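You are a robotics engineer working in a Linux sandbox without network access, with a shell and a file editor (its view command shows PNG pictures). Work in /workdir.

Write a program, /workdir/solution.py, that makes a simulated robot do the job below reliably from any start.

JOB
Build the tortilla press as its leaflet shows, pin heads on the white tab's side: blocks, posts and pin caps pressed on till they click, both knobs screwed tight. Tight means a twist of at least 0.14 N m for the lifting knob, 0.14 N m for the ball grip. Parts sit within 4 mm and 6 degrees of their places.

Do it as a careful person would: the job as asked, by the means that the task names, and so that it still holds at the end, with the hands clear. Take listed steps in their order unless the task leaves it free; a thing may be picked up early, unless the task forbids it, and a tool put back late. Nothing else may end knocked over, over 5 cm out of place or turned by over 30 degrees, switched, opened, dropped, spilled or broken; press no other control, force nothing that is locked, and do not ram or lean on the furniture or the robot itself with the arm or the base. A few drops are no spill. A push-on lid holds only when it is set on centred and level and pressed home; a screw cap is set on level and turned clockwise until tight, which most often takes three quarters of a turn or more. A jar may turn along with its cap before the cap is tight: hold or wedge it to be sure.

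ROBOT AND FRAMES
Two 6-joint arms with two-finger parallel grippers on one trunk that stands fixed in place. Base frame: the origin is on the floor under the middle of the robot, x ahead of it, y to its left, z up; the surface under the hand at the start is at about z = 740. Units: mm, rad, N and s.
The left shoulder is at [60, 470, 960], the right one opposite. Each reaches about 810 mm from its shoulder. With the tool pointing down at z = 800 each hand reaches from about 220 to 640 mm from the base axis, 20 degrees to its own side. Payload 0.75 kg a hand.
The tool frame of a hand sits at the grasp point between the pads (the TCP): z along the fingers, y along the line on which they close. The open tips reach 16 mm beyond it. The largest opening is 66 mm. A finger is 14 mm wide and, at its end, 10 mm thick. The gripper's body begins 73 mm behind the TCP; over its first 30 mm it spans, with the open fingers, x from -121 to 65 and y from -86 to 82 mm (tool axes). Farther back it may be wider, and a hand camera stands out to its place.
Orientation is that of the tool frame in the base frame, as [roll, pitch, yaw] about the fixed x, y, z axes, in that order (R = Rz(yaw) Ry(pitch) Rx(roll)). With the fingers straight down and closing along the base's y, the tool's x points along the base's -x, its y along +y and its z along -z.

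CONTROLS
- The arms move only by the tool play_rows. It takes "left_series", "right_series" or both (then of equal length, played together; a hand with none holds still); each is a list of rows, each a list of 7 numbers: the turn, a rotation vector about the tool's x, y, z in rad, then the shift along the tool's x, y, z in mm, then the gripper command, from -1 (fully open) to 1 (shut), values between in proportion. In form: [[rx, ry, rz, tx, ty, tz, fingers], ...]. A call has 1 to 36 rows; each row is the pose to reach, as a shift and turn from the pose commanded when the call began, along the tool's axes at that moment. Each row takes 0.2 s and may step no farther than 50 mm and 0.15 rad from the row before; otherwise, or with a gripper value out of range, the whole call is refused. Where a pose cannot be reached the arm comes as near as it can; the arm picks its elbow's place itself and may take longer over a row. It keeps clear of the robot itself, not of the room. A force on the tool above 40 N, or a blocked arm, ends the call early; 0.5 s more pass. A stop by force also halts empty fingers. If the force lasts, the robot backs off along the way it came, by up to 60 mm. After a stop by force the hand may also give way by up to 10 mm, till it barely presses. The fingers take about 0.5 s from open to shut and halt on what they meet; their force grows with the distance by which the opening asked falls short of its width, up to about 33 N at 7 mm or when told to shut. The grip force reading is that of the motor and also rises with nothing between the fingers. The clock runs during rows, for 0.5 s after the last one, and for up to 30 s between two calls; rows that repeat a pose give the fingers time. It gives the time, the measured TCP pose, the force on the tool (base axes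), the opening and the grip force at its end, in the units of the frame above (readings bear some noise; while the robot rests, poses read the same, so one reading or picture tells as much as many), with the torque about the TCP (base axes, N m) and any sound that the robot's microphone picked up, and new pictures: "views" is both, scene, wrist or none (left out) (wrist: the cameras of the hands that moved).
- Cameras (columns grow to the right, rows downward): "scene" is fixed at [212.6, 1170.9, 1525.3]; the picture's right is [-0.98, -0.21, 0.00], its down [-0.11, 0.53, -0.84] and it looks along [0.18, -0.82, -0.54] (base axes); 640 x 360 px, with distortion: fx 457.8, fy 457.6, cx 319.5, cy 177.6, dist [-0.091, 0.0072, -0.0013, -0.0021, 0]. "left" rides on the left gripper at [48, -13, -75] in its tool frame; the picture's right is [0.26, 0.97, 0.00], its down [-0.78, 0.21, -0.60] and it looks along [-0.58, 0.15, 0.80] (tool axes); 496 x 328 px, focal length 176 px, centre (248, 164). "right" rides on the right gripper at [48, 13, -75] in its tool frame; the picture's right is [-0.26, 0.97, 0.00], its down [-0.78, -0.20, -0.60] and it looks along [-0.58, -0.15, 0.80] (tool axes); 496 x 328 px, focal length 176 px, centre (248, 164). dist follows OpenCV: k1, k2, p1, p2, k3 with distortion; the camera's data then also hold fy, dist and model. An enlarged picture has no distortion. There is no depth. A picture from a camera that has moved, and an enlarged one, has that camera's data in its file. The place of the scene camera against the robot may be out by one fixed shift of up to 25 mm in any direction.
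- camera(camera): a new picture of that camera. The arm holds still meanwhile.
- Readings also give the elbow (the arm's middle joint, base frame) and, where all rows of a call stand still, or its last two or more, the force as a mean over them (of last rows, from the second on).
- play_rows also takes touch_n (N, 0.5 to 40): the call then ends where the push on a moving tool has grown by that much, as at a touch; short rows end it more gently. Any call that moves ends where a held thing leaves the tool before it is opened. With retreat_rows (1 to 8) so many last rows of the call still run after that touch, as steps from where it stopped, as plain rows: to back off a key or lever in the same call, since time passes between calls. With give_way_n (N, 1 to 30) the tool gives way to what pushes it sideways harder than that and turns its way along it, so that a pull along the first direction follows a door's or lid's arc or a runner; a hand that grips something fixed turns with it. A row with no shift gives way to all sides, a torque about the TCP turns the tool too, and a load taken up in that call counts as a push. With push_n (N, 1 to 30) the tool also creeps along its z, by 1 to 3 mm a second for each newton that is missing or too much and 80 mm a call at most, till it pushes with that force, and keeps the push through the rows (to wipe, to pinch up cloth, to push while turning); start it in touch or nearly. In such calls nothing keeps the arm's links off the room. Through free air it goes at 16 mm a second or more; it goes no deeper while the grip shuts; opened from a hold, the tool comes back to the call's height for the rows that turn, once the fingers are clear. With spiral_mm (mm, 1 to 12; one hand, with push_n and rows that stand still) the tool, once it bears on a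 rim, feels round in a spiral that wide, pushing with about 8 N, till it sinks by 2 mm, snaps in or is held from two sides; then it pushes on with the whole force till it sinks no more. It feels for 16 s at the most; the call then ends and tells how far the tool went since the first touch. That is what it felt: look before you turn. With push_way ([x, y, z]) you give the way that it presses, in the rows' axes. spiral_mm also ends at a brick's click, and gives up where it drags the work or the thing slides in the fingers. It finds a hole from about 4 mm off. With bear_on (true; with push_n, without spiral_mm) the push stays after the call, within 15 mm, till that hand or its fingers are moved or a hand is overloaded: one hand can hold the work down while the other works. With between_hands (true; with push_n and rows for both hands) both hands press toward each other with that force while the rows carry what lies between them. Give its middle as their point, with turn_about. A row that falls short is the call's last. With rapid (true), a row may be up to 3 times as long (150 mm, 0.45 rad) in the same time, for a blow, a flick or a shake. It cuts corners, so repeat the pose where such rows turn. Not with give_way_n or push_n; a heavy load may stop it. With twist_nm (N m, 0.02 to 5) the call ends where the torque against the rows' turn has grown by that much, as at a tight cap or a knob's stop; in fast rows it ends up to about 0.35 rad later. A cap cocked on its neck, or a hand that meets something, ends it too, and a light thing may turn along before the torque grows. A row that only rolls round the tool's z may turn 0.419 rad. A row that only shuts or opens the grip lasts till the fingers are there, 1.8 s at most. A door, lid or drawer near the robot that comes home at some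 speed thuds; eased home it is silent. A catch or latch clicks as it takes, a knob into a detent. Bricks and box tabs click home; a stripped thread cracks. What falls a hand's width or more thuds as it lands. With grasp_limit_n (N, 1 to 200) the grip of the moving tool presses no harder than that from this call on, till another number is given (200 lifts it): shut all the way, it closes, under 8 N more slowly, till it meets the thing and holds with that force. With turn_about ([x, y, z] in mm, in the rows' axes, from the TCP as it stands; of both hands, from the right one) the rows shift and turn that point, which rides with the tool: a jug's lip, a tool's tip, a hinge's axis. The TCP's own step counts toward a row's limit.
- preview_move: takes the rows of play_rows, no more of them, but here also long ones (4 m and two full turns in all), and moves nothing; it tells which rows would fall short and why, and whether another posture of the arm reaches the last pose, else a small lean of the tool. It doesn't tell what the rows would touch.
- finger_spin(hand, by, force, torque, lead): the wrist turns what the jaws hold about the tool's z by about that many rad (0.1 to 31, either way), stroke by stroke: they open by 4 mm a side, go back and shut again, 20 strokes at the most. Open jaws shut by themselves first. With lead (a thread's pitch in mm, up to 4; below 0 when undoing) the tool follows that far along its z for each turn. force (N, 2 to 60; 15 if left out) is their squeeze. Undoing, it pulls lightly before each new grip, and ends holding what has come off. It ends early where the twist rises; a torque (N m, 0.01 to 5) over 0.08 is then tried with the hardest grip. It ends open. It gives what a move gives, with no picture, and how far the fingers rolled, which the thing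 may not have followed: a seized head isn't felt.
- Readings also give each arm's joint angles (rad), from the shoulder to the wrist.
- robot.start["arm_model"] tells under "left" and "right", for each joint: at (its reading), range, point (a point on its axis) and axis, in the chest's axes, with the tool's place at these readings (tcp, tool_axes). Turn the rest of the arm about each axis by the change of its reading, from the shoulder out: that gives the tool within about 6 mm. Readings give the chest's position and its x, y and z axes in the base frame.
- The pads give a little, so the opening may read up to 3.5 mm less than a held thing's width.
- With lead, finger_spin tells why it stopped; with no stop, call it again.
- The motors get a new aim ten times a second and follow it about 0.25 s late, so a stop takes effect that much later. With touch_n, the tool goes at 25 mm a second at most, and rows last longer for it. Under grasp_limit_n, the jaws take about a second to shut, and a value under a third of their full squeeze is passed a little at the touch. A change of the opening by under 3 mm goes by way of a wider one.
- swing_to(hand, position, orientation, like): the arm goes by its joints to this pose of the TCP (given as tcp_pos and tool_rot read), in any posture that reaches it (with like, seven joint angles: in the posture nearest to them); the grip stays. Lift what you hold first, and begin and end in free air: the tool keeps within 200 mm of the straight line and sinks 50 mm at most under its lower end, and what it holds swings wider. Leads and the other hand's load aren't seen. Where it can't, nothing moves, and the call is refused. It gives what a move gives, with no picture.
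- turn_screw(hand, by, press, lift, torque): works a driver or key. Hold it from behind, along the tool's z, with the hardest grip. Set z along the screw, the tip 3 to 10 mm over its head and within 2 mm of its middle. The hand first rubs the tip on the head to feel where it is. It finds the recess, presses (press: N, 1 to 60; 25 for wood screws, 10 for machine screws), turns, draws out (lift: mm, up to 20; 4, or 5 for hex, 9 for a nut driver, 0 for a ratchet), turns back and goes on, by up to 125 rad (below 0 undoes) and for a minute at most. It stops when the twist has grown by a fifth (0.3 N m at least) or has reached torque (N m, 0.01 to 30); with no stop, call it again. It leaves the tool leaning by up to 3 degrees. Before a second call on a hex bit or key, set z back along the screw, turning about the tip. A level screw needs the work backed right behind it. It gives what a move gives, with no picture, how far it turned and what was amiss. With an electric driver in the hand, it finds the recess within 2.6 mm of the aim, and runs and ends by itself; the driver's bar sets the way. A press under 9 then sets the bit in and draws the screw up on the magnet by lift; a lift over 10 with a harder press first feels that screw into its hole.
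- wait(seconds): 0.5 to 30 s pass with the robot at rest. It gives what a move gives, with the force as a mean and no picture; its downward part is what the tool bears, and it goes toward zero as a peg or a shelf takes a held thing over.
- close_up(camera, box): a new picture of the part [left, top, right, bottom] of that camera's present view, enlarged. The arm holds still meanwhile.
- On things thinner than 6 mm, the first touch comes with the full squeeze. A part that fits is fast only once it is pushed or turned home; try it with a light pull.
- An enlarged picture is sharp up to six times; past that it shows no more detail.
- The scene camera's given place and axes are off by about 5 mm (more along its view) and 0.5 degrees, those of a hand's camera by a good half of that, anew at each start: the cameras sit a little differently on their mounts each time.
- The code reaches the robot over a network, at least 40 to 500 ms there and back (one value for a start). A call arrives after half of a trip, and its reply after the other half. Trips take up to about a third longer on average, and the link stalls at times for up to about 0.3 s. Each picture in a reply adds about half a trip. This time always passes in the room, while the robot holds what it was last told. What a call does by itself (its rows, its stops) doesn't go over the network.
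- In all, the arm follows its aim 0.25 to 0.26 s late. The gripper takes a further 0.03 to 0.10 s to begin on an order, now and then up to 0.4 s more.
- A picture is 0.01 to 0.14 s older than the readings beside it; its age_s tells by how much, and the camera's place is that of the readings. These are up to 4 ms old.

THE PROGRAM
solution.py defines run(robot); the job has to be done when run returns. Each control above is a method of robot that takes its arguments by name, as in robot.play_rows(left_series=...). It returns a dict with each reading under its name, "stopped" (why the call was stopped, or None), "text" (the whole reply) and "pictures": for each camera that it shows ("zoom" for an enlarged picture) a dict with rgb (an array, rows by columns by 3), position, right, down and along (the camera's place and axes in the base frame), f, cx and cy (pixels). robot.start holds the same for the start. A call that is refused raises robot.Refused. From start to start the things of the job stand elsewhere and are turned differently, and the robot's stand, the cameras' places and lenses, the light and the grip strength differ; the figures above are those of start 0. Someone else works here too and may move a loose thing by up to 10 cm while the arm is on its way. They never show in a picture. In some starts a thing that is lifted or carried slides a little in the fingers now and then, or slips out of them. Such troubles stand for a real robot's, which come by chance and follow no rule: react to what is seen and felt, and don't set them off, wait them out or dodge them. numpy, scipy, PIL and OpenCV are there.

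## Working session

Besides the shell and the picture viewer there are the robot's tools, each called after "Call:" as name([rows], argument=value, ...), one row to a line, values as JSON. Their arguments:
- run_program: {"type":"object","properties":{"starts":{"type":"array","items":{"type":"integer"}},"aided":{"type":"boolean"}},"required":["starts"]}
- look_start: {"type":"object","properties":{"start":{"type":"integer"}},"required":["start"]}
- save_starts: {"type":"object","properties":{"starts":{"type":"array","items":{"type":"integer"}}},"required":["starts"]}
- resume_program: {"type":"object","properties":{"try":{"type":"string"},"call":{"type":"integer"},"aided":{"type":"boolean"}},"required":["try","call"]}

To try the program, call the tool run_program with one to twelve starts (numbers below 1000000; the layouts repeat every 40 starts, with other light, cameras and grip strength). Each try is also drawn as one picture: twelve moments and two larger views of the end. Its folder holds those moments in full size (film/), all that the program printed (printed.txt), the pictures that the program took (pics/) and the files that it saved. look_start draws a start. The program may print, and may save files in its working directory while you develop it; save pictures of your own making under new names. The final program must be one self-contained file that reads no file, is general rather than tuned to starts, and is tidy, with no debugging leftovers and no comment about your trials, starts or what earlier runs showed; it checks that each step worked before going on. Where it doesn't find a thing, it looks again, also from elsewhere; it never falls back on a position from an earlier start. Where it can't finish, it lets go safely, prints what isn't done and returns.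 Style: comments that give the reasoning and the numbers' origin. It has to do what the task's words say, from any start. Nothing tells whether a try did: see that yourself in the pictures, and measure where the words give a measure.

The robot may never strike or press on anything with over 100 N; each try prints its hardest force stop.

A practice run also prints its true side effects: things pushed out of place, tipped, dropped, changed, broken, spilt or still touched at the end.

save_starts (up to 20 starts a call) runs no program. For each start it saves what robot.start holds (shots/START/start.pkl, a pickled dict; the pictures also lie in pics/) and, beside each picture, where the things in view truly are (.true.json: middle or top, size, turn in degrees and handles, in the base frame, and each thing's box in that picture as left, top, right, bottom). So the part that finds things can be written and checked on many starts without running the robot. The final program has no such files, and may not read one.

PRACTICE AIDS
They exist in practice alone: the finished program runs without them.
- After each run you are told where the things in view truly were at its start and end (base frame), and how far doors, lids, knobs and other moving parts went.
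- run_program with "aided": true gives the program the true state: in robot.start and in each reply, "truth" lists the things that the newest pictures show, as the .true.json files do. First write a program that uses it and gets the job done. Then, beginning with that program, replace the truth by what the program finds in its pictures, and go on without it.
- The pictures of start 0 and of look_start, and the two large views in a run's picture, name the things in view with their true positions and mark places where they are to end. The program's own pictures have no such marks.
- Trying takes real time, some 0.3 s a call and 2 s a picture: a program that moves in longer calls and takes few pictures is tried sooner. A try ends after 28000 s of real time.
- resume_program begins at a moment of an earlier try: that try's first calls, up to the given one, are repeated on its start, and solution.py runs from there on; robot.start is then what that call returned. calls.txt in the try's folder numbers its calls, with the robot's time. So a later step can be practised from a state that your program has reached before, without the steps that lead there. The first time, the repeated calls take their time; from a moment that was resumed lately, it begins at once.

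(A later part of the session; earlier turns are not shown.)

```bash
cd /workdir; cat src/c_vision.py src/d_belief.py
```

```text
# ----------------------------------------------------------------------------------------------
# Fitting shapes to the edges in pictures
# ----------------------------------------------------------------------------------------------
# Brightness and two colour differences. The colours count double: shadows and wood grain are
# mostly steps in brightness, the outlines of the parts are steps in colour too.
OPPONENT = np.array([[0.33, 0.34, 0.33], [1.6, -1.6, 0.0], [0.8, 0.8, -1.6]], np.float32)

# The materials as Gaussians over (log R/G, log G/B, log G), with the table's own colour moved to
# TABLE_TINT: name, mean, standard deviations, correlations (first with second, first with third,
# second with third).
TABLE_TINT = np.array([0.19, 0.28])
MATERIALS = [
    ("table", (0.19, 0.28, 5.08), (0.03, 0.05, 0.25), (0.6, -0.4, -0.3)),
    ("dark", (0.34, 0.21, 4.3), (0.08, 0.11, 0.35), (0.85, 0.0, 0.0)),
    ("oak", (0.39, 0.50, 4.65), (0.08, 0.12, 0.35), (0.7, -0.4, -0.3)),
    ("white", (0.04, 0.03, 5.3), (0.04, 0.05, 0.25), (0.5, 0.0, 0.0)),
    ("grey", (0.03, -0.02, 4.6), (0.08, 0.10, 0.4), (0.7, 0.0, 0.0)),
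    ("black", (0.03, -0.02, 3.5), (0.11, 0.13, 0.4), (0.6, 0.0, 0.0)),
    ("green", (-0.55, 0.42, 4.4), (0.22, 0.14, 0.4), (-0.5, 0.0, 0.0)),
    ("red", (1.05, 0.05, 3.9), (0.25, 0.10, 0.4), (0.3, -0.5, 0.0)),
]
# What each kind of piece may look like.
LOOKS = {"dark": ("dark",), "oak": ("oak",), "dowel": ("table", "oak"), "white": ("white", "grey"),
         "steel": ("white", "grey", "black"), "black": ("black", "grey"), "green": ("green",),
         "red": ("red",), "wood": ("dark", "oak"), "table": ("table",)}


def log_colours(rgb):
    logs = np.log(np.asarray(rgb, np.float32) + 6)
    return np.stack([logs[..., 0] - logs[..., 1], logs[..., 1] - logs[..., 2], logs[..., 1]], -1)


def table_tint(rgb):
    """The colour cast of a camera, from the table's colour in a wide picture (mean shift)."""
    values, mode = log_colours(rgb[::3, ::3]).reshape(-1, 3), np.r_[TABLE_TINT, 5.1]
    for width in (1.6, 1.2, 1.0, 1.0, 1.0):
        weights = np.exp(-0.5 * (((values - mode) / (width * np.array([0.05, 0.08, 0.3]))) ** 2).sum(1))
        mode = weights @ values / (weights.sum() + 1e-9)
    return mode[:2] - TABLE_TINT


class Picture:
    def __init__(self, data, tint=(0.0, 0.0)):
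        self.rgb = np.asarray(data["rgb"], np.uint8)
        self.height, self.width = self.rgb.shape[:2]
        self.f, self.centre = data["f"], np.array([data["cx"], data["cy"]]) - 0.5
        self.read = frame(square(np.array([data["right"], data["down"], data["along"]]).T),
                          data["position"])
        smooth = cv2.GaussianBlur(self.rgb.astype(np.float32), (0, 0), 0.6)
        self.colours = smooth @ OPPONENT.T
        self.logs = log_colours(smooth) - np.float32([*tint, 0])
        self.steps, self.odds = None, None

    def looks(self, kind):
        """For each pixel the chance that it shows this kind of piece."""
        if self.odds is None:
            odds = {}
            for name, mean, deviations, (ab, ac, bc) in MATERIALS:
                cover = np.outer(deviations, deviations) * [[1, ab, ac], [ab, 1, bc], [ac, bc, 1]]
                whiten = np.linalg.inv(np.linalg.cholesky(cover)).astype(np.float32)
                far = (((self.logs - np.float32(mean)) @ whiten.T) ** 2) @ np.ones(3, np.float32)
                # Student's t with 9 degrees of freedom: shadows and glare lie far out.
                odds[name] = odds.get(name, 0) + np.linalg.det(whiten) / (1 + far / 9) ** 6
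            total = sum(odds.values()) + np.float32(0.02)
            self.odds = {look: sum(odds[name] for name in names) / total for look, names in LOOKS.items()}
        return self.odds[kind]

    def project(self, points):
        return self.f * points[..., :2] / np.maximum(points[..., 2:], 1.0) + self.centre

    def rays(self, pixels):
        flat = (np.asarray(pixels, float) - self.centre) / self.f
        return np.concatenate([flat, np.ones_like(flat[..., :1])], -1)

    def inside(self, pixels, margin=0):
        return ((pixels >= margin) & (pixels <= np.array([self.width, self.height]) - 1 - margin)).all(-1)

    def sample(self, image, pixels):
        flat = pixels.reshape(len(pixels), -1, 2).astype(np.float32)
        values = cv2.remap(image, flat, None, cv2.INTER_LINEAR, borderMode=cv2.BORDER_REPLICATE)
        return values.reshape(pixels.shape[:-1] + image.shape[2:])

    def step_maps(self):
        """For 8 directions: how strong a step across that direction each pixel shows (0 to 1)."""
        if self.steps is None:
            smooth = cv2.GaussianBlur(self.colours, (0, 0), 0.7)
            level = cv2.GaussianBlur(smooth[..., 0], (0, 0), 2.0)[..., None] + 20
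            du = cv2.Sobel(smooth, cv2.CV_32F, 1, 0, scale=1 / 8) / level
            dv = cv2.Sobel(smooth, cv2.CV_32F, 0, 1, scale=1 / 8) / level
            uu, uv, vv = (du * du).sum(-1), (du * dv).sum(-1), (dv * dv).sum(-1)
            self.steps = np.zeros((8,) + uu.shape, np.float32)
            for k in range(8):
                c, s = np.cos(k * np.pi / 8), np.sin(k * np.pi / 8)
                across = c * c * uu + 2 * c * s * uv + s * s * vv
                along = uu + vv - across
                strength = np.sqrt(np.maximum(across - 4 * along, 0))
                self.steps[k] = cv2.dilate(strength / (strength + 0.04), np.ones((3, 3)))
        return self.steps

    def find_steps(self, pixels, normals, kinds, span):
        """The four best steps within span pixels across each point: offsets, appeal and strengths.
        On an outline, a step appeals in full only where the piece's colour ends at it."""
        offsets = np.arange(-span - 2, span + 3)
        tangents = normals[:, ::-1] * [1, -1]
        grid = (pixels[:, None, None] + offsets[:, None, None] * normals[:, None, None]
                + np.array([-1.5, 0, 1.5])[:, None] * tangents[:, None, None])
        profile = self.sample(self.colours, grid).mean(2)
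        slope = np.linalg.norm(profile[:, 2:] - profile[:, :-2], axis=-1) / 2
        before, peak, after = slope[:, :-2], slope[:, 1:-1], slope[:, 2:]
        level = (profile[:, :-4, 0] + profile[:, 4:, 0]) / 2 + 20
        strength = np.where((peak > before) & (peak >= after), peak / level, 0)
        at = offsets[2:-2] + np.clip((after - before) / (2 * (2 * peak - before - after) + 1e-6), -0.5, 0.5)
        strength = strength ** 2 / (strength ** 2 + 0.035 ** 2)
        appeal = strength.copy()
        for kind in set(kinds) - {""}:
            which = kinds == kind
            own = self.sample(self.looks(kind), grid[which]).mean(2)
            appeal[which] *= 0.2 + 0.8 * np.clip(1.5 * (own[:, :-4] - own[:, 4:]), 0, 1)
            strength[which] *= 0.6 + 0.4 * np.clip(2 * own[:, :-4], 0, 1)
        best = np.argsort(-appeal, 1)[:, :4]
        return [np.take_along_axis(values, best, 1) for values in (at, appeal, strength)]


class Outline:
    """Points along the visible edges of a shape in one picture."""

    def __init__(self, picture, shape, pose, blockers=(), spacing=4.0, most=400):
        """pose and the blockers' poses are given in the camera's frame."""
        eye = inv(pose)[:3, 3]
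        starts, ends, out, piece = shape.edges(eye)
        a, b = apply(pose, starts), apply(pose, ends)
        length = np.linalg.norm(picture.project(a) - picture.project(b), axis=1)
        length = np.minimum(length, 3 * picture.width) * (np.maximum(a[:, 2], b[:, 2]) > 20)
        total = np.r_[0, np.cumsum(length)]
        along = np.arange(spacing / 2, total[-1], spacing)
        edge = np.searchsorted(total, along, "right") - 1
        share = (along - total[edge]) / length[edge]
        points = starts[edge] + share[:, None] * (ends - starts)[edge]
        seen = apply(pose, points)
        keep = np.flatnonzero((seen[:, 2] > 20) & picture.inside(picture.project(seen), 4)
                              & (points[:, 2] > shape.true_from))
        keep = keep[~shape.hides(points[keep], eye, piece[edge[keep]])]
        for other, other_pose in blockers:
            back = inv(other_pose)
            keep = keep[~other.hides(apply(back, seen[keep]), back[:3, 3])]
        self.in_view = len(keep) / max(len(along), 1)
        if len(keep) > most:
            spacing *= len(keep) / most
            keep = keep[np.linspace(0, len(keep) - 1, most).astype(int)]
        edge = edge[keep]
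        self.scale = picture.f / seen[keep, 2]
        # Neighbouring points err alike: 32 pixels or 12 mm of an edge are worth one reading.
        self.worth = spacing / np.maximum(32, 12 * self.scale)
        self.picture, self.points, self.piece = picture, points[keep], piece[edge]
        self.ways, self.out = unit(ends - starts)[edge], out[edge]
        self.pixels = picture.project(seen[keep])
        tangents = unit(picture.project(apply(pose, self.points + 0.1 * self.ways)) - self.pixels)
        self.normals = tangents[:, ::-1] * [1, -1]
        outward = picture.project(apply(pose, self.points + 0.1 * self.out)) - self.pixels
        self.normals *= np.where(np.sum(outward * self.normals, 1) < 0, -1, 1)[:, None]
        self.outer = self.out.any(1)
        self.kinds = np.where(self.outer, np.array([p.colour or "" for p in shape.pieces])[self.piece], "")

    def best_shift(self, reach):
        """The shift in pixels, up to reach, that lays the outline best on the picture's steps."""
        maps = self.picture.step_maps()
        bins = np.round(np.arctan2(self.normals[:, 1], self.normals[:, 0]) / (np.pi / 8)).astype(int) % 8
        rim, size = reach + 4, 2 * reach + 1
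        padded = np.pad(maps, ((0, 0), (rim, rim), (rim, rim)), constant_values=0.2)
        own = {kind: np.pad(self.picture.looks(kind), rim, mode="edge") for kind in set(self.kinds) - {""}}

        def window(image, pixel):
            u, v = np.round(pixel).astype(int) + 4
            return image[v:v + size, u:u + size]

        score = np.zeros((size, size), np.float32)
        for k, pixel, normal, kind in zip(bins, self.pixels, self.normals, self.kinds):
            if kind:
                ends = window(own[kind], pixel - 3 * normal) - window(own[kind], pixel + 3 * normal)
                score += window(padded[k], pixel) * (0.2 + 0.8 * np.maximum(ends, 0))
            else:
                score += 0.4 * window(padded[k], pixel)
        score = cv2.GaussianBlur(score, (0, 0), 1.0)
        v, u = np.mgrid[-reach:reach + 1, -reach:reach + 1]
        best = np.argmax(score * (1 - 0.15 * (u * u + v * v) / reach ** 2))
        return np.array([u.flat[best], v.flat[best]], float)

    def rates(self, pose):
        """Pixels that each point moves in u and v for a shift and turn of the shape in its own axes."""
        seen = apply(pose, self.points)
        slope = np.zeros((len(seen), 2, 3))
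        slope[:, 0, 0] = slope[:, 1, 1] = 1
        slope[:, :, 2] = -seen[:, :2] / seen[:, 2:]
        slope = (slope * (self.picture.f / seen[:, 2])[:, None, None]) @ pose[:3, :3]
        return np.concatenate([slope, np.cross(self.points[:, None], slope)], 2)


def nudged(pose, step):
    return pose @ frame(rot(step[3:]), step[:3])


def own_difference(A, B):
    D = inv(A) @ B
    return np.r_[D[:3, 3], rotvec(D)]


class Fit:
    """The pose of a shape in the camera's frame, from pictures taken at one place.

    spread is the covariance of the guess, as a shift and turn in the shape's own axes.
    The search begins at start, if that is given, and stays within a few pixels of it if near is set.
    support is the share of the visible outline that found its edge, details the same without the
    shape's main piece."""

    def __init__(self, pictures, shape, guess, spread, blockers=(), start=None, near=False):
        self.pose = guess if start is None else start
        self.support, self.details, self.count, self.spread = 0.0, 0.0, 0, spread
        weight = np.linalg.inv(spread)
        widest = sorted(pictures, key=lambda picture: picture.f)[:1]
        if start is None:
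            self.slide(widest[0], shape, spread, blockers)
        for used, span, widths in ((widest, 20, (12, 8, 5)), (pictures, 9, (4, 2.5, 1.5)),
                                   (pictures, 4, (1.5, 1.0, 0.8)))[near:]:
            self.outlines = [Outline(picture, shape, self.pose, blockers) for picture in used]
            self.outlines = [outline for outline in self.outlines if len(outline.points)]
            self.count = sum(len(outline.points) for outline in self.outlines)
            if self.count < 8:
                self.support = 0.0
                continue
            found = [o.picture.find_steps(o.pixels, o.normals, o.kinds, span) for o in self.outlines]
            offsets, appeal, strengths = (np.vstack(column) for column in zip(*found))
            rates = np.vstack([np.einsum("nk,nkj->nj", o.normals, o.rates(self.pose)) for o in self.outlines])
            trust = np.concatenate([np.where(o.outer, 1.0, 0.5) * o.worth for o in self.outlines])
            scale = np.concatenate([o.scale for o in self.outlines])
            prior, step = own_difference(guess, self.pose), np.zeros(6)
            for width in np.repeat(widths, 3):
                # The shapes themselves are good to about 0.1 mm.
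                error = np.hypot(0.5 * width, 0.1 * scale)
                misses = (offsets - (rates @ step)[:, None]) / error[:, None]
                odds = appeal * np.exp(-0.5 * (misses / 2) ** 2)
                shares = odds / (odds.sum(1, keepdims=True) + 0.1)
                worth = trust / error ** 2
                information = (rates.T * (shares.sum(1) * worth)) @ rates + weight
                step = np.linalg.solve(information, rates.T @ ((shares * offsets).sum(1) * worth) - weight @ prior)
            self.pose, self.spread = nudged(self.pose, step), np.linalg.inv(information)
            self.hits = (strengths * np.exp(-0.5 * (misses / 3) ** 2)).max(1)
            self.support = float(np.average(self.hits, weights=trust))
            minor = np.concatenate([o.piece != 0 for o in self.outlines])
            self.details = self.hits[minor].sum() / (minor.sum() + 2)
        off = own_difference(guess, self.pose)
        self.surprise = float(np.sqrt(off @ weight @ off))

    @property
    def merit(self):
        """A crease can pass for an outline, so of two fits that are nearly as good the likelier wins."""
        return self.support * (1 + self.details / 2) * np.exp(-self.surprise ** 2 / 200) * (self.surprise < 5.5)

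    def slide(self, picture, shape, spread, blockers):
        """A first, wide search: the outline slides over the picture as a whole."""
        outline = Outline(picture, shape, self.pose, blockers, most=200)
        if len(outline.points) < 8:
            return
        rates = outline.rates(self.pose).mean(0)
        pixel_spread = rates @ spread @ rates.T
        reach = int(np.clip(3 * np.sqrt(np.linalg.eigvalsh(pixel_spread)[-1]), 4, 90))
        gain = spread @ rates.T @ np.linalg.inv(pixel_spread + 0.01 * np.eye(2))
        self.pose = nudged(self.pose, gain @ outline.best_shift(reach))


def carry(T):
    """Takes a small shift and turn of one frame to that of a frame which stands at T in it."""
    R, p = T[:3, :3], T[:3, 3]
    A = np.zeros((6, 6))
    A[:3, :3] = A[3:, 3:] = R.T
    A[:3, 3:] = R.T @ np.cross(np.eye(3), p).T
    return A


def carried(spread, T):
    return carry(T) @ spread @ carry(T).T


def spread_of(shifts, degrees):
    return np.diag(np.r_[np.ones(3) * shifts, np.ones(3) * degrees * DEG] ** 2)
# ----------------------------------------------------------------------------------------------
# What is known: a Kalman filter over the arms' errors and the poses of all things
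# ----------------------------------------------------------------------------------------------
class Belief:
    """The unknowns come in sixes. Each six belongs to an Offset, which holds its best value."""
    SIZE = 6 * 32

    def __init__(self):
        self.cover, self.offsets = np.zeros((self.SIZE, self.SIZE)), []

    def spread(self, rates):
        return rates @ self.cover @ rates.T

    def settle(self, rates, before, change, after):
        """Something that depends on the unknowns by these rates was known with the covariance
        before. A measurement changed it, and left the covariance after."""
        gain = self.cover @ rates.T @ np.linalg.inv(before)
        for offset, step in zip(self.offsets, (gain @ change).reshape(-1, 6)):
            offset.nudge(step)
        cover = self.cover - gain @ (before - after) @ gain.T
        self.cover = (cover + cover.T) / 2

    def observe(self, rates, miss, errors):
        before = self.spread(rates) + np.diag(np.square(errors))
        self.settle(rates, before, np.asarray(miss, float), 0 * before)


class Offset:
    """Six unknowns: a pose, or a value for each joint."""

    def __init__(self, belief, value, spread):
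        self.belief, self.slot = belief, slice(6 * len(belief.offsets), 6 * len(belief.offsets) + 6)
        belief.offsets.append(self)
        self.rates = np.eye(belief.SIZE)[self.slot]
        self.reset(value, spread)

    def nudge(self, step):
        self.value = nudged(self.value, step) if self.value.ndim == 2 else self.value + step

    def loosen(self, spread, keep=1.0):
        self.belief.cover[self.slot] *= keep
        self.belief.cover[:, self.slot] *= keep
        self.belief.cover[self.slot, self.slot] += spread

    def reset(self, value, spread):
        self.value = np.array(value, float)
        self.loosen(spread, keep=0.0)

    def follow(self, value, rates):
        """From now on it stands for something that depends on the unknowns by these rates."""
        change = np.eye(self.belief.SIZE)
        change[self.slot] = rates
        self.value, self.belief.cover = value, change @ self.belief.cover @ change.T

    def upon(self, pose, rates):
        return pose @ self.value, carry(self.value) @ rates + self.rates


def relative(outer, inner):
    """One (pose, rates) pair as seen from another."""
    pose = inv(outer[0]) @ inner[0]
    return pose, inner[1] - carry(pose) @ outer[1]


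ROOM = (np.eye(4), np.zeros((6, Belief.SIZE)))


class Thing:
    """A part. It rides on its holder: an arm, another part, or nothing."""

    def __init__(self, belief, kind, pose, spread):
        self.kind, self.holder, self.place = kind, None, Offset(belief, pose, spread)
        self.turned = 0.0   # how far it has been screwed on, at the most

    def shape(self):
        return SHAPES[self.kind]

    @property
    def pose(self):
        return self.place.value if self.holder is None else self.holder.pose @ self.place.value

    @property
    def root(self):
        return self.holder.root if isinstance(self.holder, Thing) else self

    @property
    def middle(self):
        return apply(self.pose, self.shape.middle)

    def known(self):
        return self.place.upon(*(ROOM if self.holder is None else self.holder.known()))

    def ride_on(self, holder):
        self.place.follow(*relative(ROOM if holder is None else holder.known(), self.known()))
        self.holder = holder

    @contextlib.contextmanager
    def supposed_at(self, place):
        believed, self.place.value = self.place.value, place
        try:
            yield
        finally:
            self.place.value = believed

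    def loosen(self, shifts, degrees):
        """It may have moved by so much, about its middle and along the room's axes."""
        self.place.loosen(carried(spread_of(shifts, degrees), inv(shift(*self.middle)) @ self.pose))
```

```bash
cd /workdir; cat src/f_world.py; cat dev/refit.py; cat tr.sh
```

```text
# ----------------------------------------------------------------------------------------------
# The room: what is in the way, and what the cameras see of it
# ----------------------------------------------------------------------------------------------
FOREARM_SHAPE = Shape([box((-35, 35), (-35, 35), (-30, FOREARM))], margin=5)


def gap_between(shape, pose, others, enough):
    """The clearance between a shape and others, or enough."""
    points = apply(pose, shape.skin)
    low, high = points.min(0), points.max(0)
    for other, other_pose in others:
        middle = apply(other_pose, other.middle)
        if enough > 0 and np.linalg.norm(middle - middle.clip(low, high)) < other.reach + enough:
            enough = other.distance(apply(inv(other_pose), points), enough)
            enough = shape.distance(apply(inv(pose) @ other_pose, other.skin), enough)
    return enough


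def nearest(shape, pose, others, enough):
    """The same, with the table among the others."""
    return gap_between(shape, pose, others, min(enough, (shape.skin @ pose[2, :3]).min() + pose[2, 3] - TABLE))


def least_support(thing):
    """True fits have a support of 0.62 and more, false ones up to 0.57. A pin's long, bright shank
    shows its edges less well, but on the press only its ends are seen."""
    return 0.35 if thing.kind in PIN_LENGTH and thing.root.kind != "base" else 0.58


class World:
    def __init__(self, robot):
        self.link, self.belief, self.things = Link(robot), Belief(), []
        self.corner = np.full(2, np.inf)   # of the table, nearest and farthest right, once it has been seen
        self.arms = self.link.arms = [Arm(self.link, self.belief, self.corner, side, robot.start) for side in ("left", "right")]

    def other(self, arm):
        return self.arms[arm is self.arms[0]]

    def all(self, kind):
        return [thing for thing in self.things if thing.kind == kind]

    # Moving about
    def obstacles(self, arm=None, skip=()):
        found = [(thing.shape, thing.pose) for thing in self.things if thing not in skip and not (arm and thing is arm.load)]
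        if arm:
            other = self.other(arm)
            posture = other.true_posture(other.q)
            found += [(hand(round(other.gap)), other.pose), (FOREARM_SHAPE, frame(posture.fore, posture.elbow))]
        return found

    def tops(self, skip, margin):
        """A function that tells how high the things within a margin of points stand. Beyond the
        table's edges, and by the leaflet and the next kit, nothing can be put down."""
        image = np.full((330, 200), TABLE, np.float32)
        pieces = [apply(pose, piece.corners) for shape, pose in self.obstacles(skip=skip) for piece in shape.pieces]
        for corners in sorted(pieces, key=lambda corners: corners[:, 2].max()):
            outline = cv2.convexHull(np.round((corners[:, :2] - (100, -500)) / 4).astype(np.int32))
            cv2.fillConvexPoly(image, outline, float(corners[:, 2].max()))
        image = cv2.dilate(image, cv2.getStructuringElement(cv2.MORPH_ELLIPSE, (margin // 2 + 1,) * 2))

        def tops(points, edges=True):
            cells = np.round((points[..., :2] - (100, -500)) / 4).astype(int).clip(0, (199, 329))
            off = edges & ((points[..., :2] < self.corner + margin + 5) | (points[..., :2] > self.corner + (385, 755))).any(-1)
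            return np.where(off, np.inf, image[cells[..., 1], cells[..., 0]])

        return tops

    def distances(self, things):
        """A function that tells how far points lie from these things, seen from above; negative inside."""
        image = np.ones((660, 400), np.uint8)
        for thing in things:
            outline = cv2.convexHull(np.round((apply(thing.pose, thing.shape.corners)[:, :2] - (100, -500)) / 2).astype(np.int32))
            cv2.fillConvexPoly(image, outline, 0)
        image = 2 * (cv2.distanceTransform(image, cv2.DIST_L2, 5) - cv2.distanceTransform(1 - image, cv2.DIST_L2, 5)).clip(-99, 99)

        def distances(points):
            cells = np.round((points[..., :2] - (100, -500)) / 2).astype(int).clip(0, (399, 659))
            return image[cells[..., 1], cells[..., 0]]

        return distances

    def clearance(self, arm, tools, enough, skip=()):
        """How near the hand and its load come to anything in these poses, or enough."""
        if not arm.has_room(np.array(tools), 10).all():
            return 0.0
        obstacles = self.obstacles(arm, skip)
        for tool in tools:
            enough = nearest(hand(round(max(arm.gap, arm.opening))), tool, obstacles, enough)
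            if arm.load:
                enough = nearest(arm.load.shape, tool @ arm.load.place.value, obstacles, enough)
        return enough

    def travel(self, arm, goal):
        """Up, across by the joints, and down; no higher than is needed to pass 20 mm clear of
        everything, so that a part that slips has no long fall."""
        start = arm.pose
        lowest = min(start[2, 3], goal[2, 3])
        for height in np.arange(lowest, max(lowest + 1, TABLE + 300), 20):
            first, last = arm.raised(start, height), arm.raised(goal, height)
            a, b = arm.solve(first), arm.solve(last)
            coarse = [arm.pose_at(q) for q in np.linspace(a, b, 9)]
            steps = np.array([difference(*pair) for pair in zip(coarse, coarse[1:])]).reshape(8, 2, 3)
            count = int(8 * (np.linalg.norm(steps, axis=2) / [44, 0.135]).max()) + 1
            if self.clearance(arm, [arm.pose_at(q) for q in np.linspace(a, b, 2 * count + 1)], 20) >= 20:
                break
        path = [arm.q] + ([] if first is start else arm.line(first, 200, ease=False))
        path += list(np.linspace(a, b, count + 1)[1:])
        path += [] if last is goal else arm.line(goal, 200, ease=False, start=last)
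        # Shorter steps at the end, so that the arm doesn't swing past the goal.
        arm.follow(path[1:-1] + [path[-2] + share * (path[-1] - path[-2]) for share in (0.6, 0.9, 1.0)])
        arm.take_stock()

    def park(self, arm):
        goal = frame(DOWN, (330, 440 * arm.sign, TABLE + 270))
        if np.linalg.norm(arm.pose[:3, 3] - goal[:3, 3]) > 50:
            self.travel(arm, goal)

    # Seeing
    def blockers(self, arm, thing):
        back = inv(arm.eye)
        others = self.obstacles(arm, [thing])
        if arm.load not in (None, thing):
            others.append((arm.load.shape, arm.load.pose))
        return [(fingers(round(arm.gap)), inv(arm.mount.value))] + [(shape, back @ pose) for shape, pose in others]

    def expect(self, arm, thing):
        """Where a thing should show in the camera's frame, the rates, and how sure that is. Its edges
        show within 0.15 mm of where they are, or 0.5 mm on steel, and its distance within 0.6 %."""
        guess, rates = relative(arm.known_eye(), thing.known())
        blur, sight = 0.5 if thing.kind in PIN_LENGTH else 0.15, np.r_[inv(guess)[:3, 3] - thing.shape.middle, 0, 0, 0]
        own = spread_of(blur / 2, blur / thing.shape.reach / DEG) + 0.006 ** 2 * np.outer(sight, sight)
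        return guess, rates, self.belief.spread(rates) + own

    def frame_up(self, arm, thing, start=None):
        """A picture of what can be seen of a thing."""
        guess, _, spread = self.expect(arm, thing)
        if start is not None:
            guess, spread = inv(arm.eye) @ start, spread_of(1, 1)
        outline = Outline(arm.lens, thing.shape, guess, self.blockers(arm, thing), spacing=2)
        points = apply(arm.eye @ guess, outline.points if len(outline.points) > 3 else thing.shape.corners)
        return arm.shoot(points, 4 + 2.5 * np.sqrt(np.trace(spread[:3, :3]) / 2))

    def see(self, arm, thing, start=None):
        """Finds a thing near where it is expected, or near a start, and learns from it."""
        picture = self.frame_up(arm, thing, start)
        guess, rates, spread = self.expect(arm, thing)
        fitting = functools.partial(Fit, [picture], thing.shape, guess, spread, self.blockers(arm, thing))
        # Stronger edges nearby can draw a wide search off, most of all from the dark plate on the dark
        # base. So narrow searches are made too.
        starts = [guess]
        if thing.kind in HINGED and isinstance(thing.holder, Thing):
            starts = [guess @ swung(thing.kind, degrees) for degrees in np.arange(-4.5, 5, 1.5)]
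        elif thing.kind == "ball" and thing is arm.load and arm.fitting:
            # Only its neck shows how it has rolled between the pads.
            starts += [guess @ shift(z=BALL) @ turn(tilt) @ shift(z=-BALL) for tilt in (*ring(9 * DEG, 6), *ring(18 * DEG, 9))]
        fits = [fitting(start if start is None else inv(arm.eye) @ start)] + [fitting(pose, near=True) for pose in starts]
        fit = max(fits, key=lambda fit: fit.merit)
        found = fit.support >= least_support(thing) and fit.surprise < 5.5
        if found:
            self.belief.settle(rates, spread, own_difference(guess, fit.pose), fit.spread)
        return found

    def best_of(self, arm, thing, shape, picture, guesses, riders=()):
        """Of several (pose in the room, spread) guesses for a thing, the one that fits best: its
        index and its fit. A few edges fit anywhere, so they count for less. Riders only hide it."""
        back, blockers = inv(arm.eye), self.blockers(arm, thing)
        fits = [Fit([picture], shape, back @ pose, spread,
                    blockers + [(part.shape, back @ pose @ inv(thing.pose) @ part.pose) for part in riders])
                for pose, spread in guesses]
        for fit in fits:
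            fit.support *= min(fit.count / 40, 1) * (fit.surprise < 5.5)
        return max(enumerate(fits), key=lambda entry: entry[1].merit)

    def in_sight(self, arm, thing):
        """How many mm of a thing's edges the camera should see."""
        outline = Outline(arm.lens, thing.shape, self.expect(arm, thing)[0], self.blockers(arm, thing), most=2000)
        return np.sum(4 / outline.scale)

    def find_fingers(self, arm):
        """The fingertips in the picture tell how the camera sits on the hand."""
        shape = fingers(round(arm.gap))
        picture = arm.shoot(apply(arm.pose, [(0, side * (arm.gap / 2 + 8), 8) for side in (1, -1)]), 12)
        guess, rates = relative(arm.known_eye(), arm.known())
        spread = self.belief.spread(rates) + spread_of(0.3, 0.1)
        fit = Fit([picture], shape, guess, spread)
        if fit.support > 0.6:
            self.belief.settle(rates, spread, own_difference(guess, fit.pose), fit.spread)
        return fit.support > 0.6

    def overlook(self, target, distance, arms, heading=0.0):
        """Brings a camera to where it has a point in the open band above the fingers, and gives its
        arm. If it can, it looks from the robot's side, or from so many degrees round from there."""
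        views = []
        for arm, yaw, lean in itertools.product(arms, range(-180, 180, 20), (0, 10, 20, 32, 44, -12, -24)):
            R = rot((heading + yaw) * DEG * Z) @ DOWN @ rot(-lean * DEG * Y)
            sight = np.array([-np.sin(13 * DEG), 0, np.cos(13 * DEG)])
            tool = frame(R, target - R @ (arm.mount.value[:3, 3] + distance * sight))
            views.append((arm.effort(tool) + abs(yaw) / 60 + (lean / 30) ** 2, arm, tool))
        for cost, arm, tool in sorted(views, key=lambda view: view[0]):
            if np.isfinite(cost) and nearest(hand(OPEN), tool, self.obstacles(), 25) >= 25:
                self.park(self.other(arm))
                arm.opening = OPEN
                self.travel(arm, tool)
                return arm
        return None
"""refit.py run kind [first last]: fits again with the present code, and draws v/m.png"""
import sys,json; sys.path.insert(0,'/workdir/dev')
from harness import *
from prog import *
sys.path.insert(0,'/workdir'); from mont import mont
from PIL import Image
def picture(run,n,tint):
    fs=sorted(glob.glob(f'/workdir/runs/{run}/pics/*_zoom.json'),key=lambda f:int(f.split('/')[-1].split('_')[0]))
    calls=[int(l.split()[0].rstrip(':.')) for l in open(f'/workdir/runs/{run}/calls.txt') if 'close_up' in l]
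    calls=calls[-len(fs):]; f=fs[calls.index(n)]
    d=json.load(open(f)); d['rgb']=np.array(Image.open(f[:-4]+'png').convert('RGB')); return Picture(d,tint)
def cases(run,kind,a=0,b=1e9):
    for r in pickle.load(open(f'/workdir/runs/{run}/fits.pkl','rb')):
        if r['kind']==kind and a<=r['pics'][0][0]<=b:
            pics=[picture(run,n,t) for n,t,_ in r['pics']]
            bl=[(fingers(round(r['gap'])) if k=='fingers' else SHAPES[k],T) for k,T in r['bl']]
            yield r,pics,bl
if __name__=='__main__':
    ims=[];lab=[]
    for r,pics,bl in cases(sys.argv[1],sys.argv[2],*map(int,sys.argv[3:5])):
        f=Fit(pics,SHAPES[r['kind']],r['guess'],r['spread'],bl); d=own_difference(r['guess'],f.pose)
        print(r['pics'][0][0],f'sup {f.support:.2f} (was {r["support"]:.2f}) sur {f.surprise:.1f}',d[:3].round(1),(d[3:]/DEG).round(1))
        ims.append(overlay(pics[0],SHAPES[r['kind']],[r['guess'],f.pose],bl)); lab.append(str(r['pics'][0][0]))
    mont(ims[:9],'/workdir/v/m.png',min(3,len(ims)),1.0,lab)
#!/bin/bash
# compact trace: tr.sh run first last  (F=1: all fits)
awk -v a=${2:-0} -v b=${3:-99999} '$1>=a && $1<=b' runs/$1/trace.txt | { if [ -z "$F" ]; then grep -Ev "fit .* ok sup .* sur [0-2]\.|  = |pick |line_up|let_go|fetch |leave "; else cat; fi; } | sed -E 's/^ *([0-9]+) +[0-9.]+ /\1 /; s/ sd \[.*//; s/ trim \[[^]]*\]//; s/\]z\[[^]]*\]/]/g; s/ True//; s/ +/ /g; s/\[ /[/g; s/ \]/]/g; s/\. / /g; s/\.\]/]/g; s/\.0([],])/\1/g; s/, \{\}//g; s/, /,/g' | cut -c1-${W:-200}
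```

```bash
cd /workdir; cat src/k_job.py
```

```text
# ----------------------------------------------------------------------------------------------
# The job, in the leaflet's order
# ----------------------------------------------------------------------------------------------
FIRM = 22.0      # in N. Blocks and posts click at 4 to 12 N; a hand presses with nearly 4 N for each mm.
LET_GO = 18.0    # once its tip is in the last hole, a held pin binds; it is let go so many mm short of home


class Job:
    def __init__(self, robot):
        self.world = World(robot)
        self.hands, self.finder, self.link = Hands(self.world), Finder(self.world), self.world.link
        self.planner, self.base = self.hands.planner, self.finder.base
        # The parts that have clicked home, by their seat; pins that are home and knobs that are tight.
        self.uprights, self.caps, self.fast = {}, {}, set()
        self.surveyed = self.pressed = self.straight = self.upset = False
        self.lost, self.slides = [], 0

    def to_do(self):
        """The steps that are not done yet: what each is called, its method and its arguments."""
        steps = [(self.surveyed, "find the parts", self.survey)]
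        steps += [(k in self.uprights, f"press {kind} {k % 2 + 1} on", self.upright, k) for k, (kind, _) in enumerate(UPRIGHT_SEATS)]
        steps += [(self.fitted("disc"), "lay the disc in", self.disc),
                  (self.fitted("plate"), "lay the plate on", self.plate),
                  (self.fitted("long pin") in self.fast, "push the long pin in", self.pin, "plate"),
                  (self.fitted("knob") in self.fast, "screw the lifting knob tight", self.knob, "knob", "plate"),
                  (self.fitted("lever"), "lay the lever between the posts", self.lever),
                  (self.fitted("short pin") in self.fast, "push the short pin in", self.pin, "lever")]
        steps += [(len(self.caps) > k, f"press cap {k + 1} on", self.cap) for k in range(2)]
        steps += [(self.fitted("ball") in self.fast, "screw the ball grip tight", self.knob, "ball", "lever"),
                  (self.pressed and not self.clicks_short(), "make sure of the blocks and posts", self.press_again),
                  (self.straight, "set plate and lever straight", self.finish)]
        return [step for done, *step in steps if not done]

    def run(self):
        failures = collections.Counter()
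        while self.to_do():
            name, step, *arguments = self.to_do()[0]
            if failures[name] >= 8:
                break
            try:
                if self.upset:
                    self.recover()
                elif self.clicks_short():
                    self.press_again()
                else:
                    step(*arguments)
            except Exception as trouble:
                print(f"{name}: {trouble}")
                failures[name] += 1
                self.upset, lost = True, getattr(trouble, "lost", None)
                self.lost += [lost] * (lost not in (None, *self.lost))
                for arm in self.world.arms:
                    arm.setbacks += [arm.pose] * int(arm.pose[2, 3] < TABLE + 150)

    def stand_clear(self):
        for arm in sorted(self.world.arms, key=lambda arm: arm.pose[2, 3]):
            try:
                self.hands.withdraw(arm)
                if arm.load:
                    self.hands.set_down(arm, self.planner.aside(arm, []))
                self.world.park(arm)
            except Exception as trouble:
                print(f"clearing the {arm.side} hand: {trouble}")

    def survey(self):
        self.finder.survey()
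        self.surveyed = True

    # Getting over troubles
    def recover(self):
        """Frees both hands and finds out where everything is now."""
        world, hands = self.world, self.hands
        for arm in world.arms:
            hands.withdraw(arm)
        for arm in world.arms:
            if arm.load:
                hands.see_load(arm)
                # What isn't where it was may be anywhere within 100 mm.
                hands.set_down(arm, self.planner.aside(arm, [(thing.middle, thing.shape.reach + 100) for thing in self.lost]))
        while self.lost:
            thing = self.lost[0]
            if thing in world.things and not self.pinned(thing) and not self.look_again(thing):
                self.fast.discard(thing)
                self.caps = {kind: cap for kind, cap in self.caps.items() if cap is not thing}
                self.finder.lose(thing)
            self.lost.pop(0)
        if self.surveyed:
            self.finder.search(fallen=True)
            self.review()
        self.upset = False

    def look_again(self, thing):
        """Whether a thing shows near its old place from some other side. What was dropped may lie
        any way, and is searched for anew."""
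        lowest = apply(thing.pose, thing.shape.corners)[:, 2].min()
        for heading in (0, 110, -110) if thing.holder or lowest < TABLE + 5 else ():
            arm = self.world.overlook(thing.middle, 130 + thing.shape.reach, self.world.arms, heading)
            thing.loosen([3, 3, 1], [0.5, 0.5, 3])
            if arm and thing.holder:
                self.hands.see_work(arm, thing.holder, touched=True)
            if arm and self.world.see(arm, thing):
                return True
            if not thing.holder:
                break
        return False

    def review(self):
        """Looks at the press from above: at how plate and lever lie on it, and whether a pin that has
        no cap yet has crept out."""
        self.mount()
        arm = self.world.overlook(self.base.middle + 30 * Z, 240, self.world.arms)
        if arm is None:
            raise Trouble("no camera gets above the press")
        self.hands.see_work(arm, self.base, touched=True)
        for part in filter(None, map(self.fitted, HINGED)):
            # One that is pinned and doesn't show is taken to be askew.
            for pose in [part.place.value] + [HINGED[part.kind].seat @ swung(part.kind, degrees) for degrees in (0, 3)]:
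                lay(part, pose)
                shake(part)
                if self.world.see(arm, part):
                    break
            else:
                if not self.pinned(part):
                    raise Trouble(f"the {part.kind} is not where it was", lost=part)
        for pin in [pin for pin in self.fast if pin.kind in PIN_LENGTH and pin.kind not in self.caps]:
            if self.gap_at_head(arm, pin) > 4:
                self.fast.remove(pin)
        return arm

    def gap_at_head(self, arm, pin):
        """How far a pin on the press is from home; nan if it doesn't show anywhere along its holes."""
        world, seat, slack = self.world, PIN_SEATS[pin.kind], spread_of([0.5, 0.3, 4], [0.4, 0.5, 0.1])
        places = [seat @ shift(0, 0.8, -gap) for gap in range(1, 50, 8)]

        def found_near(place):
            """A few edges fit anywhere, also where the head would be sunk in the wood."""
            pin.place.reset(place, slack)
            return world.see(arm, pin) and (inv(seat) @ pin.place.value)[2, 3] < 2.5

        if not found_near(places[0]):
            pin.place.reset(places[0], slack)
            poses = [self.base.pose @ place for place in places]
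            picture = arm.shoot(np.vstack([apply(pose, pin.shape.corners) for pose in poses]), 5)
            _, fit = world.best_of(arm, pin, pin.shape, picture, [(pose, world.expect(arm, pin)[2]) for pose in poses])
            along = (inv(poses[0]) @ arm.eye @ fit.pose)[2, 3]
            if fit.support < least_support(pin) or not found_near(places[0] @ shift(z=along)):
                pin.place.reset(places[0], slack)
                return np.nan
        return -(inv(seat) @ pin.place.value)[2, 3]

    def clicks_short(self):
        return self.link.clicks < len(self.uprights) + len(self.caps)

    def mount(self):
        """Blocks and posts count as pieces of the base and help to find it, unless one may be loose."""
        parts, self.base.shape = list(self.uprights.values()), SHAPES["base"]
        self.world.things = [thing for thing in self.world.things if thing not in parts] + parts * self.clicks_short()
        for part in parts * (not self.clicks_short()):
            self.base.shape = self.base.shape.joined(part.shape, part.place.value)

    def press_again(self):
        """Presses on posts and blocks till what has popped loose is back, or at the end on each of them,
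        since the microphone can miss a pop. The posts come first: a knock has most leverage on them."""
        hands, world, link, popped = self.hands, self.world, self.link, self.clicks_short()
        for k in (1 + popped) * sorted(self.uprights, reverse=True):
            part, seat, arm = self.uprights[k], self.uprights[k].place.value, self.review()
            part.place.reset(seat, spread_of([0.5, 0.5, 3], [2, 6, 2]))
            if popped and not (self.pinned(part) or world.see(arm, part)) and world.in_sight(arm, part) > 120:
                del self.uprights[k]
                part.ride_on(None)
                raise Trouble(f"a {part.kind} has come off", lost=part)
            part.place.reset(seat, 0 * np.eye(6))
            try:
                prod = self.planner.prod(part, part.pose, world.arms)
            except Trouble:
                continue
            past, before = hands.reach(prod, self.base, -Z), link.snaps
            for distance in (4, 7):
                if link.snaps == before and prod.arm.force[2] < FIRM:
                    prod.arm.glide(past(distance), 20)
            hands.rise(prod.arm)
            if popped and not self.clicks_short():
                break
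        if popped or not self.clicks_short():
            unexplained, link.clicks = self.clicks_short(), len(self.uprights) + len(self.caps)
            self.pressed, arm = not popped, self.review()
            for cap in self.caps.values() if unexplained else ():
                hands.spot(arm, cap)

    # The parts
    def loose(self, kind):
        """The parts of a kind that are not on the press yet, the nearest first."""
        parts = [part for part in self.world.all(kind) if part.root is not self.base]
        return sorted(parts, key=lambda part: np.linalg.norm(part.middle - self.base.middle))

    def fitted(self, kind):
        return next((part for part in self.world.all(kind) if part.root is self.base), None)

    def pinned(self, part):
        """Whether a pin or its thread keeps a part on the press."""
        pin = {"plate": "long pin", "block": "long pin", "lever": "short pin", "post": "short pin"}.get(part.kind)
        return self.fitted(pin) is not None or part.turned > 2 * np.pi

    def bring(self, kind, host, seat):
        part = self.loose(kind)[0]
        return self.hands.fetch(part, host, self.planner.puts(part, host.pose @ seat, 40 * Z))

    def offset(self, kind, point):
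        """How far a point of the plate or the lever is from its place."""
        return apply(inv(HINGED[kind].seat) @ self.fitted(kind).place.value, point) - point

    # Steps 2 to 4, and 7
    def upright(self, k):
        hands, base, (kind, seat) = self.hands, self.base, UPRIGHT_SEATS[k]
        arm, seat = self.bring(kind, base, seat)
        fitting, before, down = Fitting(arm, base, seat, DOWEL), self.link.snaps, False
        hands.line_up(fitting)
        try:
            hands.enter(fitting, 6)
            for short in (-4.5, -7.5):
                if self.link.snaps == before and arm.force[2] < FIRM:
                    arm.glide(fitting.tool(short), 20)
            if self.link.snaps == before:
                hands.look_at(fitting, touched=True)
                # The microphone can miss a click. The count is one short then, so all are pressed again.
                down = fitting.short() < 2 and arm.force[2] > 18
        finally:
            if arm.load and (down or self.link.snaps > before):
                self.uprights[k], fitting.part.holder, arm.held, arm.load = fitting.part, base, None, None
                fitting.part.place.reset(seat, 0 * np.eye(6))
                self.mount()
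        if k not in self.uprights:
            raise Trouble(f"the {kind} doesn't click home")
        arm.set_fingers(arm.gap + 8)
        hands.rise(arm)

    def disc(self):
        hands, base = self.hands, self.base
        arm, seat = self.bring("disc", base, DISC_SEAT)
        fitting = Fitting(arm, base, seat, 3)
        hands.line_up(fitting)
        arm.close_in(fitting.tool(7), fitting.way, 0.9, fitting.nose, tries=4)
        arm.glide(fitting.tool(-1), 20)
        # The recess is only 1.3 mm wider than the disc: rubbed round in it, the disc drops in.
        hands.rub(fitting, 9 * [-1.5], ring(2.2, 8)[:, :2])
        hands.leave(fitting)
        if np.linalg.norm(fitting.miss()[:2]) > 2.5:
            fitting.part.ride_on(None)
            raise Trouble("the disc is not in its recess")

    def plate(self):
        hands, base = self.hands, self.base
        arm, seat = self.bring("plate", base, PLATE_SEAT)
        # The plate's back edge is only 4 mm from the blocks, so it comes down farther from them.
        fitting = Fitting(arm, base, seat, 24, HINGED["plate"].hole)
        fitting.aside = np.array([-14.0, 0])
        hands.line_up(fitting, 45)
        fitting.aside = np.array([-1.5, 0])
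        hands.enter(fitting, 8, (3, 1.5), sway=2.5)
        hands.lay_down(fitting)

    def lever(self):
        hands, base = self.hands, self.base
        self.straighten("plate", 2.5)
        arm, seat = self.bring("lever", base, LEVER_SEAT)
        fitting = Fitting(arm, base, seat, 25, HINGED["lever"].hole)
        hands.line_up(fitting)
        hands.enter(fitting, 10, (3, 1))
        hands.lay_down(fitting)

    def straighten(self, kind, across, along=np.inf):
        """Brings the tail of the plate or the lever within so many mm of its place across the press,
        and its hole along the press. Fingers that are far from the hole set it straightest."""
        part, (_, hole, tail, _) = self.fitted(kind), HINGED[kind]
        for _ in range(3):
            off = self.offset(kind, hole)[0]
            if abs(off) < along and abs(self.offset(kind, tail)[1]) < across:
                return
            take = cheapest(Hold(take.cost - take.grip.cost / 2 + 200 / abs(take.grip.pose[0, 3] - hole[0]), take.arm, take.grip)
                            for take in self.planner.takes(part))
            if take.arm is None:
                raise Trouble(f"no hand can take hold of the {kind}")
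            self.hands.centre(part, take, -off * (abs(off) > along / 2))

    # Steps 5 and 8
    def pin(self, hinged):
        kind = HINGED[hinged].pin
        if not self.fitted(kind):
            # The hand has to be as far out as the pin is long. That is at the end of its reach if the tab faces away.
            task = Placing(self.planner, self.loose(kind)[0], PIN_SEATS[kind] @ shift(z=-LET_GO), (LET_GO - PIN_LENGTH[kind] - 8) * Y)
            if self.slide_press([task]):
                return
            # The pin's tip is chamfered by 1.3 mm and has 0.85 mm of play in each hole.
            self.straighten(hinged, 5, 1.6)
            self.thread(task, self.offset(hinged, HINGED[hinged].hole)[0])
        if not self.clicks_short():
            self.push_home(self.fitted(kind))
            self.review()
            self.fast.add(self.fitted(kind))

    def thread(self, task, offset):
        """Leads a pin through its three holes. offset is how far the middle one lies off along x."""
        hands, base, pin = self.hands, self.base, task.part
        home, length = PIN_SEATS[pin.kind], PIN_LENGTH[pin.kind]
        arm, seat = hands.fetch(pin, base, task.puts(base.pose))
        fitting = Fitting(arm, base, seat @ shift(z=LET_GO), length, (0, 0, length), Z)
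        hands.line_up(fitting)
        hands.enter(fitting, 8, (2, 2))
        aside, wiggles = fitting.aside, list(ring(1.8, 7, 0, 14 * np.pi / 3)[:, :2])
        middle, short = np.clip(offset, -0.8, 0.8) * seat[0, :2], fitting.short()

        def leave():
            pin.holder = base
            pin.place.reset(home @ shift(0, 0.8, -short), spread_of([0.5, 0.3, 2], [0.4, 0.5, 0.1]))

        def far_enough():
            """If something has popped loose, it goes only as far as it must to lie safely."""
            return 2 * LET_GO if self.clicks_short() else LET_GO + 3

        try:
            while short > far_enough():
                arm.glide(fitting.tool(max(short - 11, LET_GO)), 20)
                hands.see_work(arm, base, touched=True)
                before, short = short, fitting.short()
                fitting.aside = (aside + middle) * short / length
                if short > max(before - 5, far_enough()):
                    if not wiggles:
                        raise Trouble(f"the {pin.kind} sticks")
                    fitting.aside = fitting.aside + wiggles.pop()
                    arm.glide(fitting.tool(short + 4), 20)
                    short = fitting.short()
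        except Trouble:
            # A pin that slips from the fingers now stays in its holes.
            if not arm.held:
                leave()
            raise
        hands.let_go(arm, base, 6)
        leave()
        hands.rise(arm)

    def push_home(self, pin):
        """With the shut fingers, and gently: 3 N sideways can pop a post off."""
        hands, base, seat = self.hands, self.base, PIN_SEATS[pin.kind]
        for tries in range(4):
            short = -(inv(seat) @ pin.place.value)[2, 3]
            prod = self.planner.prod(pin, base.pose @ seat, self.world.arms)
            prod.pose = prod.pose @ shift(z=-short)
            arm, past = prod.arm, hands.reach(prod, base, Y)
            arm.glide(past(short + 0.5 + tries), 20)
            arm.glide(past(short - 12))
            pin.place.value = seat
            hands.rise(arm, 40)
            arm.opening = 50.0
            hands.rise(arm, 20)
            if self.find_pin(arm, pin) < 2.5:
                return
        raise Trouble(f"the {pin.kind} doesn't go home")

    def find_pin(self, arm, pin):
        """The gap at a pin's head, seen from where the hand is or else from other sides."""
        head = apply(self.base.pose @ PIN_SEATS[pin.kind], -HEAD * Z)
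        others = (self.world.overlook(head, 170, self.world.arms, heading) for heading in (0, 110, -110))
        for arm in filter(None, itertools.chain([arm], others)):
            self.hands.see_work(arm, self.base, touched=True)
            gap = self.gap_at_head(arm, pin)
            if np.isfinite(gap):
                return gap
        pin.ride_on(None)
        raise Trouble(f"the {pin.kind} is not in its holes", lost=pin)

    # Steps 6 and 10
    def knob(self, kind, hinged):
        hands, host, seat, height = self.hands, self.fitted(hinged), shift(*STUDS[kind]), PITCH * THREADS[kind]
        if not self.fitted(kind):
            if kind == "knob":
                # Askew, the plate would leave the fingers no room beside the posts.
                self.straighten(hinged, 3.5)
            elif self.slide_press(self.crowning()):
                return
            arm, turned = self.bring(kind, host, seat)
            fitting = Fitting(arm, host, turned, STUD)
            hands.line_up(fitting)
            hands.enter(fitting, 6)
            # It stays on only if it bears on the thread's start when it is let go.
            for past in (1.5, 2.5, 3.5):
                arm.glide(fitting.tool(height - past), 20)
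                if fitting.short() > height - past + 1.2 and arm.force[2] > 5:
                    break
            hands.let_go(arm, host, 9)
            fitting.part.turned = 0.0
            hands.rise(arm)
            shake(host)
        part = self.fitted(kind)
        part.place.reset(seat @ shift(z=max(height - PITCH * part.turned / (2 * np.pi), 0)), spread_of([0.3, 0.3, 1.5], 0.1))
        try:
            arm = hands.screw(part)
        finally:
            shake(host)
        part.place.reset(seat @ shift(z=1), spread_of([0.3, 0.3, 2.5], 0.1))
        hands.rise(arm)
        hands.see_work(arm, host, touched=True)
        hands.spot(arm, part)
        if part.place.value[2, 3] > seat[2, 3] + 3:
            raise Trouble(f"the {kind} is stiff but not down")
        self.fast.add(part)
        self.review()

    def crowning(self):
        return [Placing(self.planner, ball, LEVER_SEAT @ shift(*LEVER_STUD), 40 * Z) for ball in self.loose("ball")]

    # Step 9
    def slide_press(self, tasks):
        """Slides the press to where the hands can do the first of these tasks, and tells whether it did.
        That shakes its parts, so the step begins anew. After two slides it is tried as the press stands."""
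        plan = self.planner.slide(self.base, tasks) if self.slides < 2 else None
        self.slides = self.slides + 1 if plan else 0
        if plan is None:
            return False
        prods, way, hemmed_in = plan
        rims = np.vstack([apply(pose, PRESS_RIM[:, :3]) for pose in way])
        fingers_on_way = [(hand(0), pose @ prod.grip.pose) for pose in way for prod in prods]
        for part in [part for kind in GRIPS for part in self.loose(kind)]:
            room = min(self.world.distances([part])(rims).min(), gap_between(part.shape, part.pose, fingers_on_way, 15))
            if part in hemmed_in or room < 15 and not part.holder:
                self.hands.move_aside(part, [(pose[:3, 3], 185) for pose in way[::4]])
        for prod in prods:
            prod.pose = self.base.pose
        self.hands.slide(self.base, prods, way)
        self.review()
        if np.linalg.norm(difference(self.base.pose, way[-1]) * [1, 1, 0, 0, 0, 150]) < 15:
            self.slides = 2
        return True

    def cap(self):
        hands, base, cap = self.hands, self.base, self.loose("cap")[0]
        # Askew, they would leave the fingers no room beside the long pin's end.
        self.straighten("plate", 3.5)
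        self.straighten("lever", 4.5)
        # The pin that lies best between the arms comes first.
        pins = sorted((self.fitted(kind) for kind in PIN_LENGTH if kind not in self.caps), key=lambda pin: abs(pin.middle[1]))
        tasks = [Capping(self.planner, pin, part) for pin, part in zip(pins, self.loose("cap"))]
        if self.slide_press(tasks + self.crowning()):
            return
        pin, kind, clicks = pins[0], pins[0].kind, self.link.clicks
        arm, seat = hands.fetch(cap, base, tasks[0].puts(base.pose))
        # The pin lies 0.8 mm under the holes' middle. The cap goes 9 mm onto it, but the pin can give way
        # by 2.5 mm: the other hand stays that far from its head, or it would pop the post off.
        fitting, on = Fitting(arm, base, moved(seat, -0.8 * Z), 9 - 2.5), False
        hands.line_up(fitting)
        prod = self.planner.prod(pin, base.pose @ PIN_SEATS[kind], [self.world.other(arm)], [(hand(21), fitting.tool(0))])
        backer, past = prod.arm, hands.reach(prod, base, Y, alone=False)
        try:
            backer.glide(past(-2.5), 20)
            hands.enter(fitting, 5, (1.6, 1.6))
            on = self.pinch(fitting, backer, past, clicks)
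        finally:
            # Drawn off again, a cap that may be on would take the pin and the post along.
            if arm.load and (on or self.link.clicks > clicks):
                self.caps[kind] = cap
                cap.holder, arm.held, arm.load = base, None, None
                cap.place.reset(fitting.seat, spread_of(0.7, 0.5))
                arm.set_fingers(arm.gap + 6)
            backer.glide(past(-14))
            hands.rise(backer)
        if kind not in self.caps:
            raise Trouble(f"the cap doesn't click onto the {kind}")
        hands.rise(arm)

    def pinch(self, fitting, backer, past, clicks):
        """Both hands lean on the pin harder and harder, till there are more clicks than before. Tells
        whether the cap is on. Till it clicks, mostly under 4 N, it stands 4 mm farther out; the hands
        share that, so that neither cap nor head bears on the wood."""
        arm, link, snaps, ahead, out = fitting.arm, self.link, self.link.snaps, -1.5, 0.0
        for force in (4, 7, 10, 13, 17, 21):
            # After a pop, a snap may be the post's, so the cap gets enough to be sure.
            if link.clicks > clicks or link.snaps > snaps and force > 13:
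                break
            link.play({arm: arm.leaning(fitting.tool(1), force * fitting.way),
                       backer: backer.leaning(past(ahead), -force * fitting.way, yielding=True)})
            out = (backer.pose - past(0))[:3, 3] @ fitting.way
            ahead = min(ahead + np.clip(0.7 * (out - 2), -1.5, 1.5), 1.5)
        # If no click was heard, the hands' distance tells: it is 9 mm more with the cap stuck on the pin's tip.
        on = link.snaps > snaps or fitting.short() + out < 5
        link.play({each: each.leaning(each.pose, 0 * X, yielding=True) for each in (arm, backer)})
        return on

    def finish(self):
        """Plate and lever can swing by some degrees on their pins. The lever lies on the plate, so
        it is set straight last."""
        for kind in HINGED:
            self.review()
            self.straighten(kind, 2.5)
        self.review()
        for kind in HINGED:
            if abs(self.offset(kind, HINGED[kind].tail)[1]) > 3.5:
                raise Trouble(f"the {kind} doesn't stay straight")
        self.straight = True


def run(robot):
    job = Job(robot)
    try:
        job.run()
    finally:
        job.stand_clear()
    if job.link.cracked:
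        print("Something cracked on the way.")
    print("Not done: " + "; ".join(name for name, *_ in job.to_do()) if job.to_do() else "The tortilla press is built.")
```

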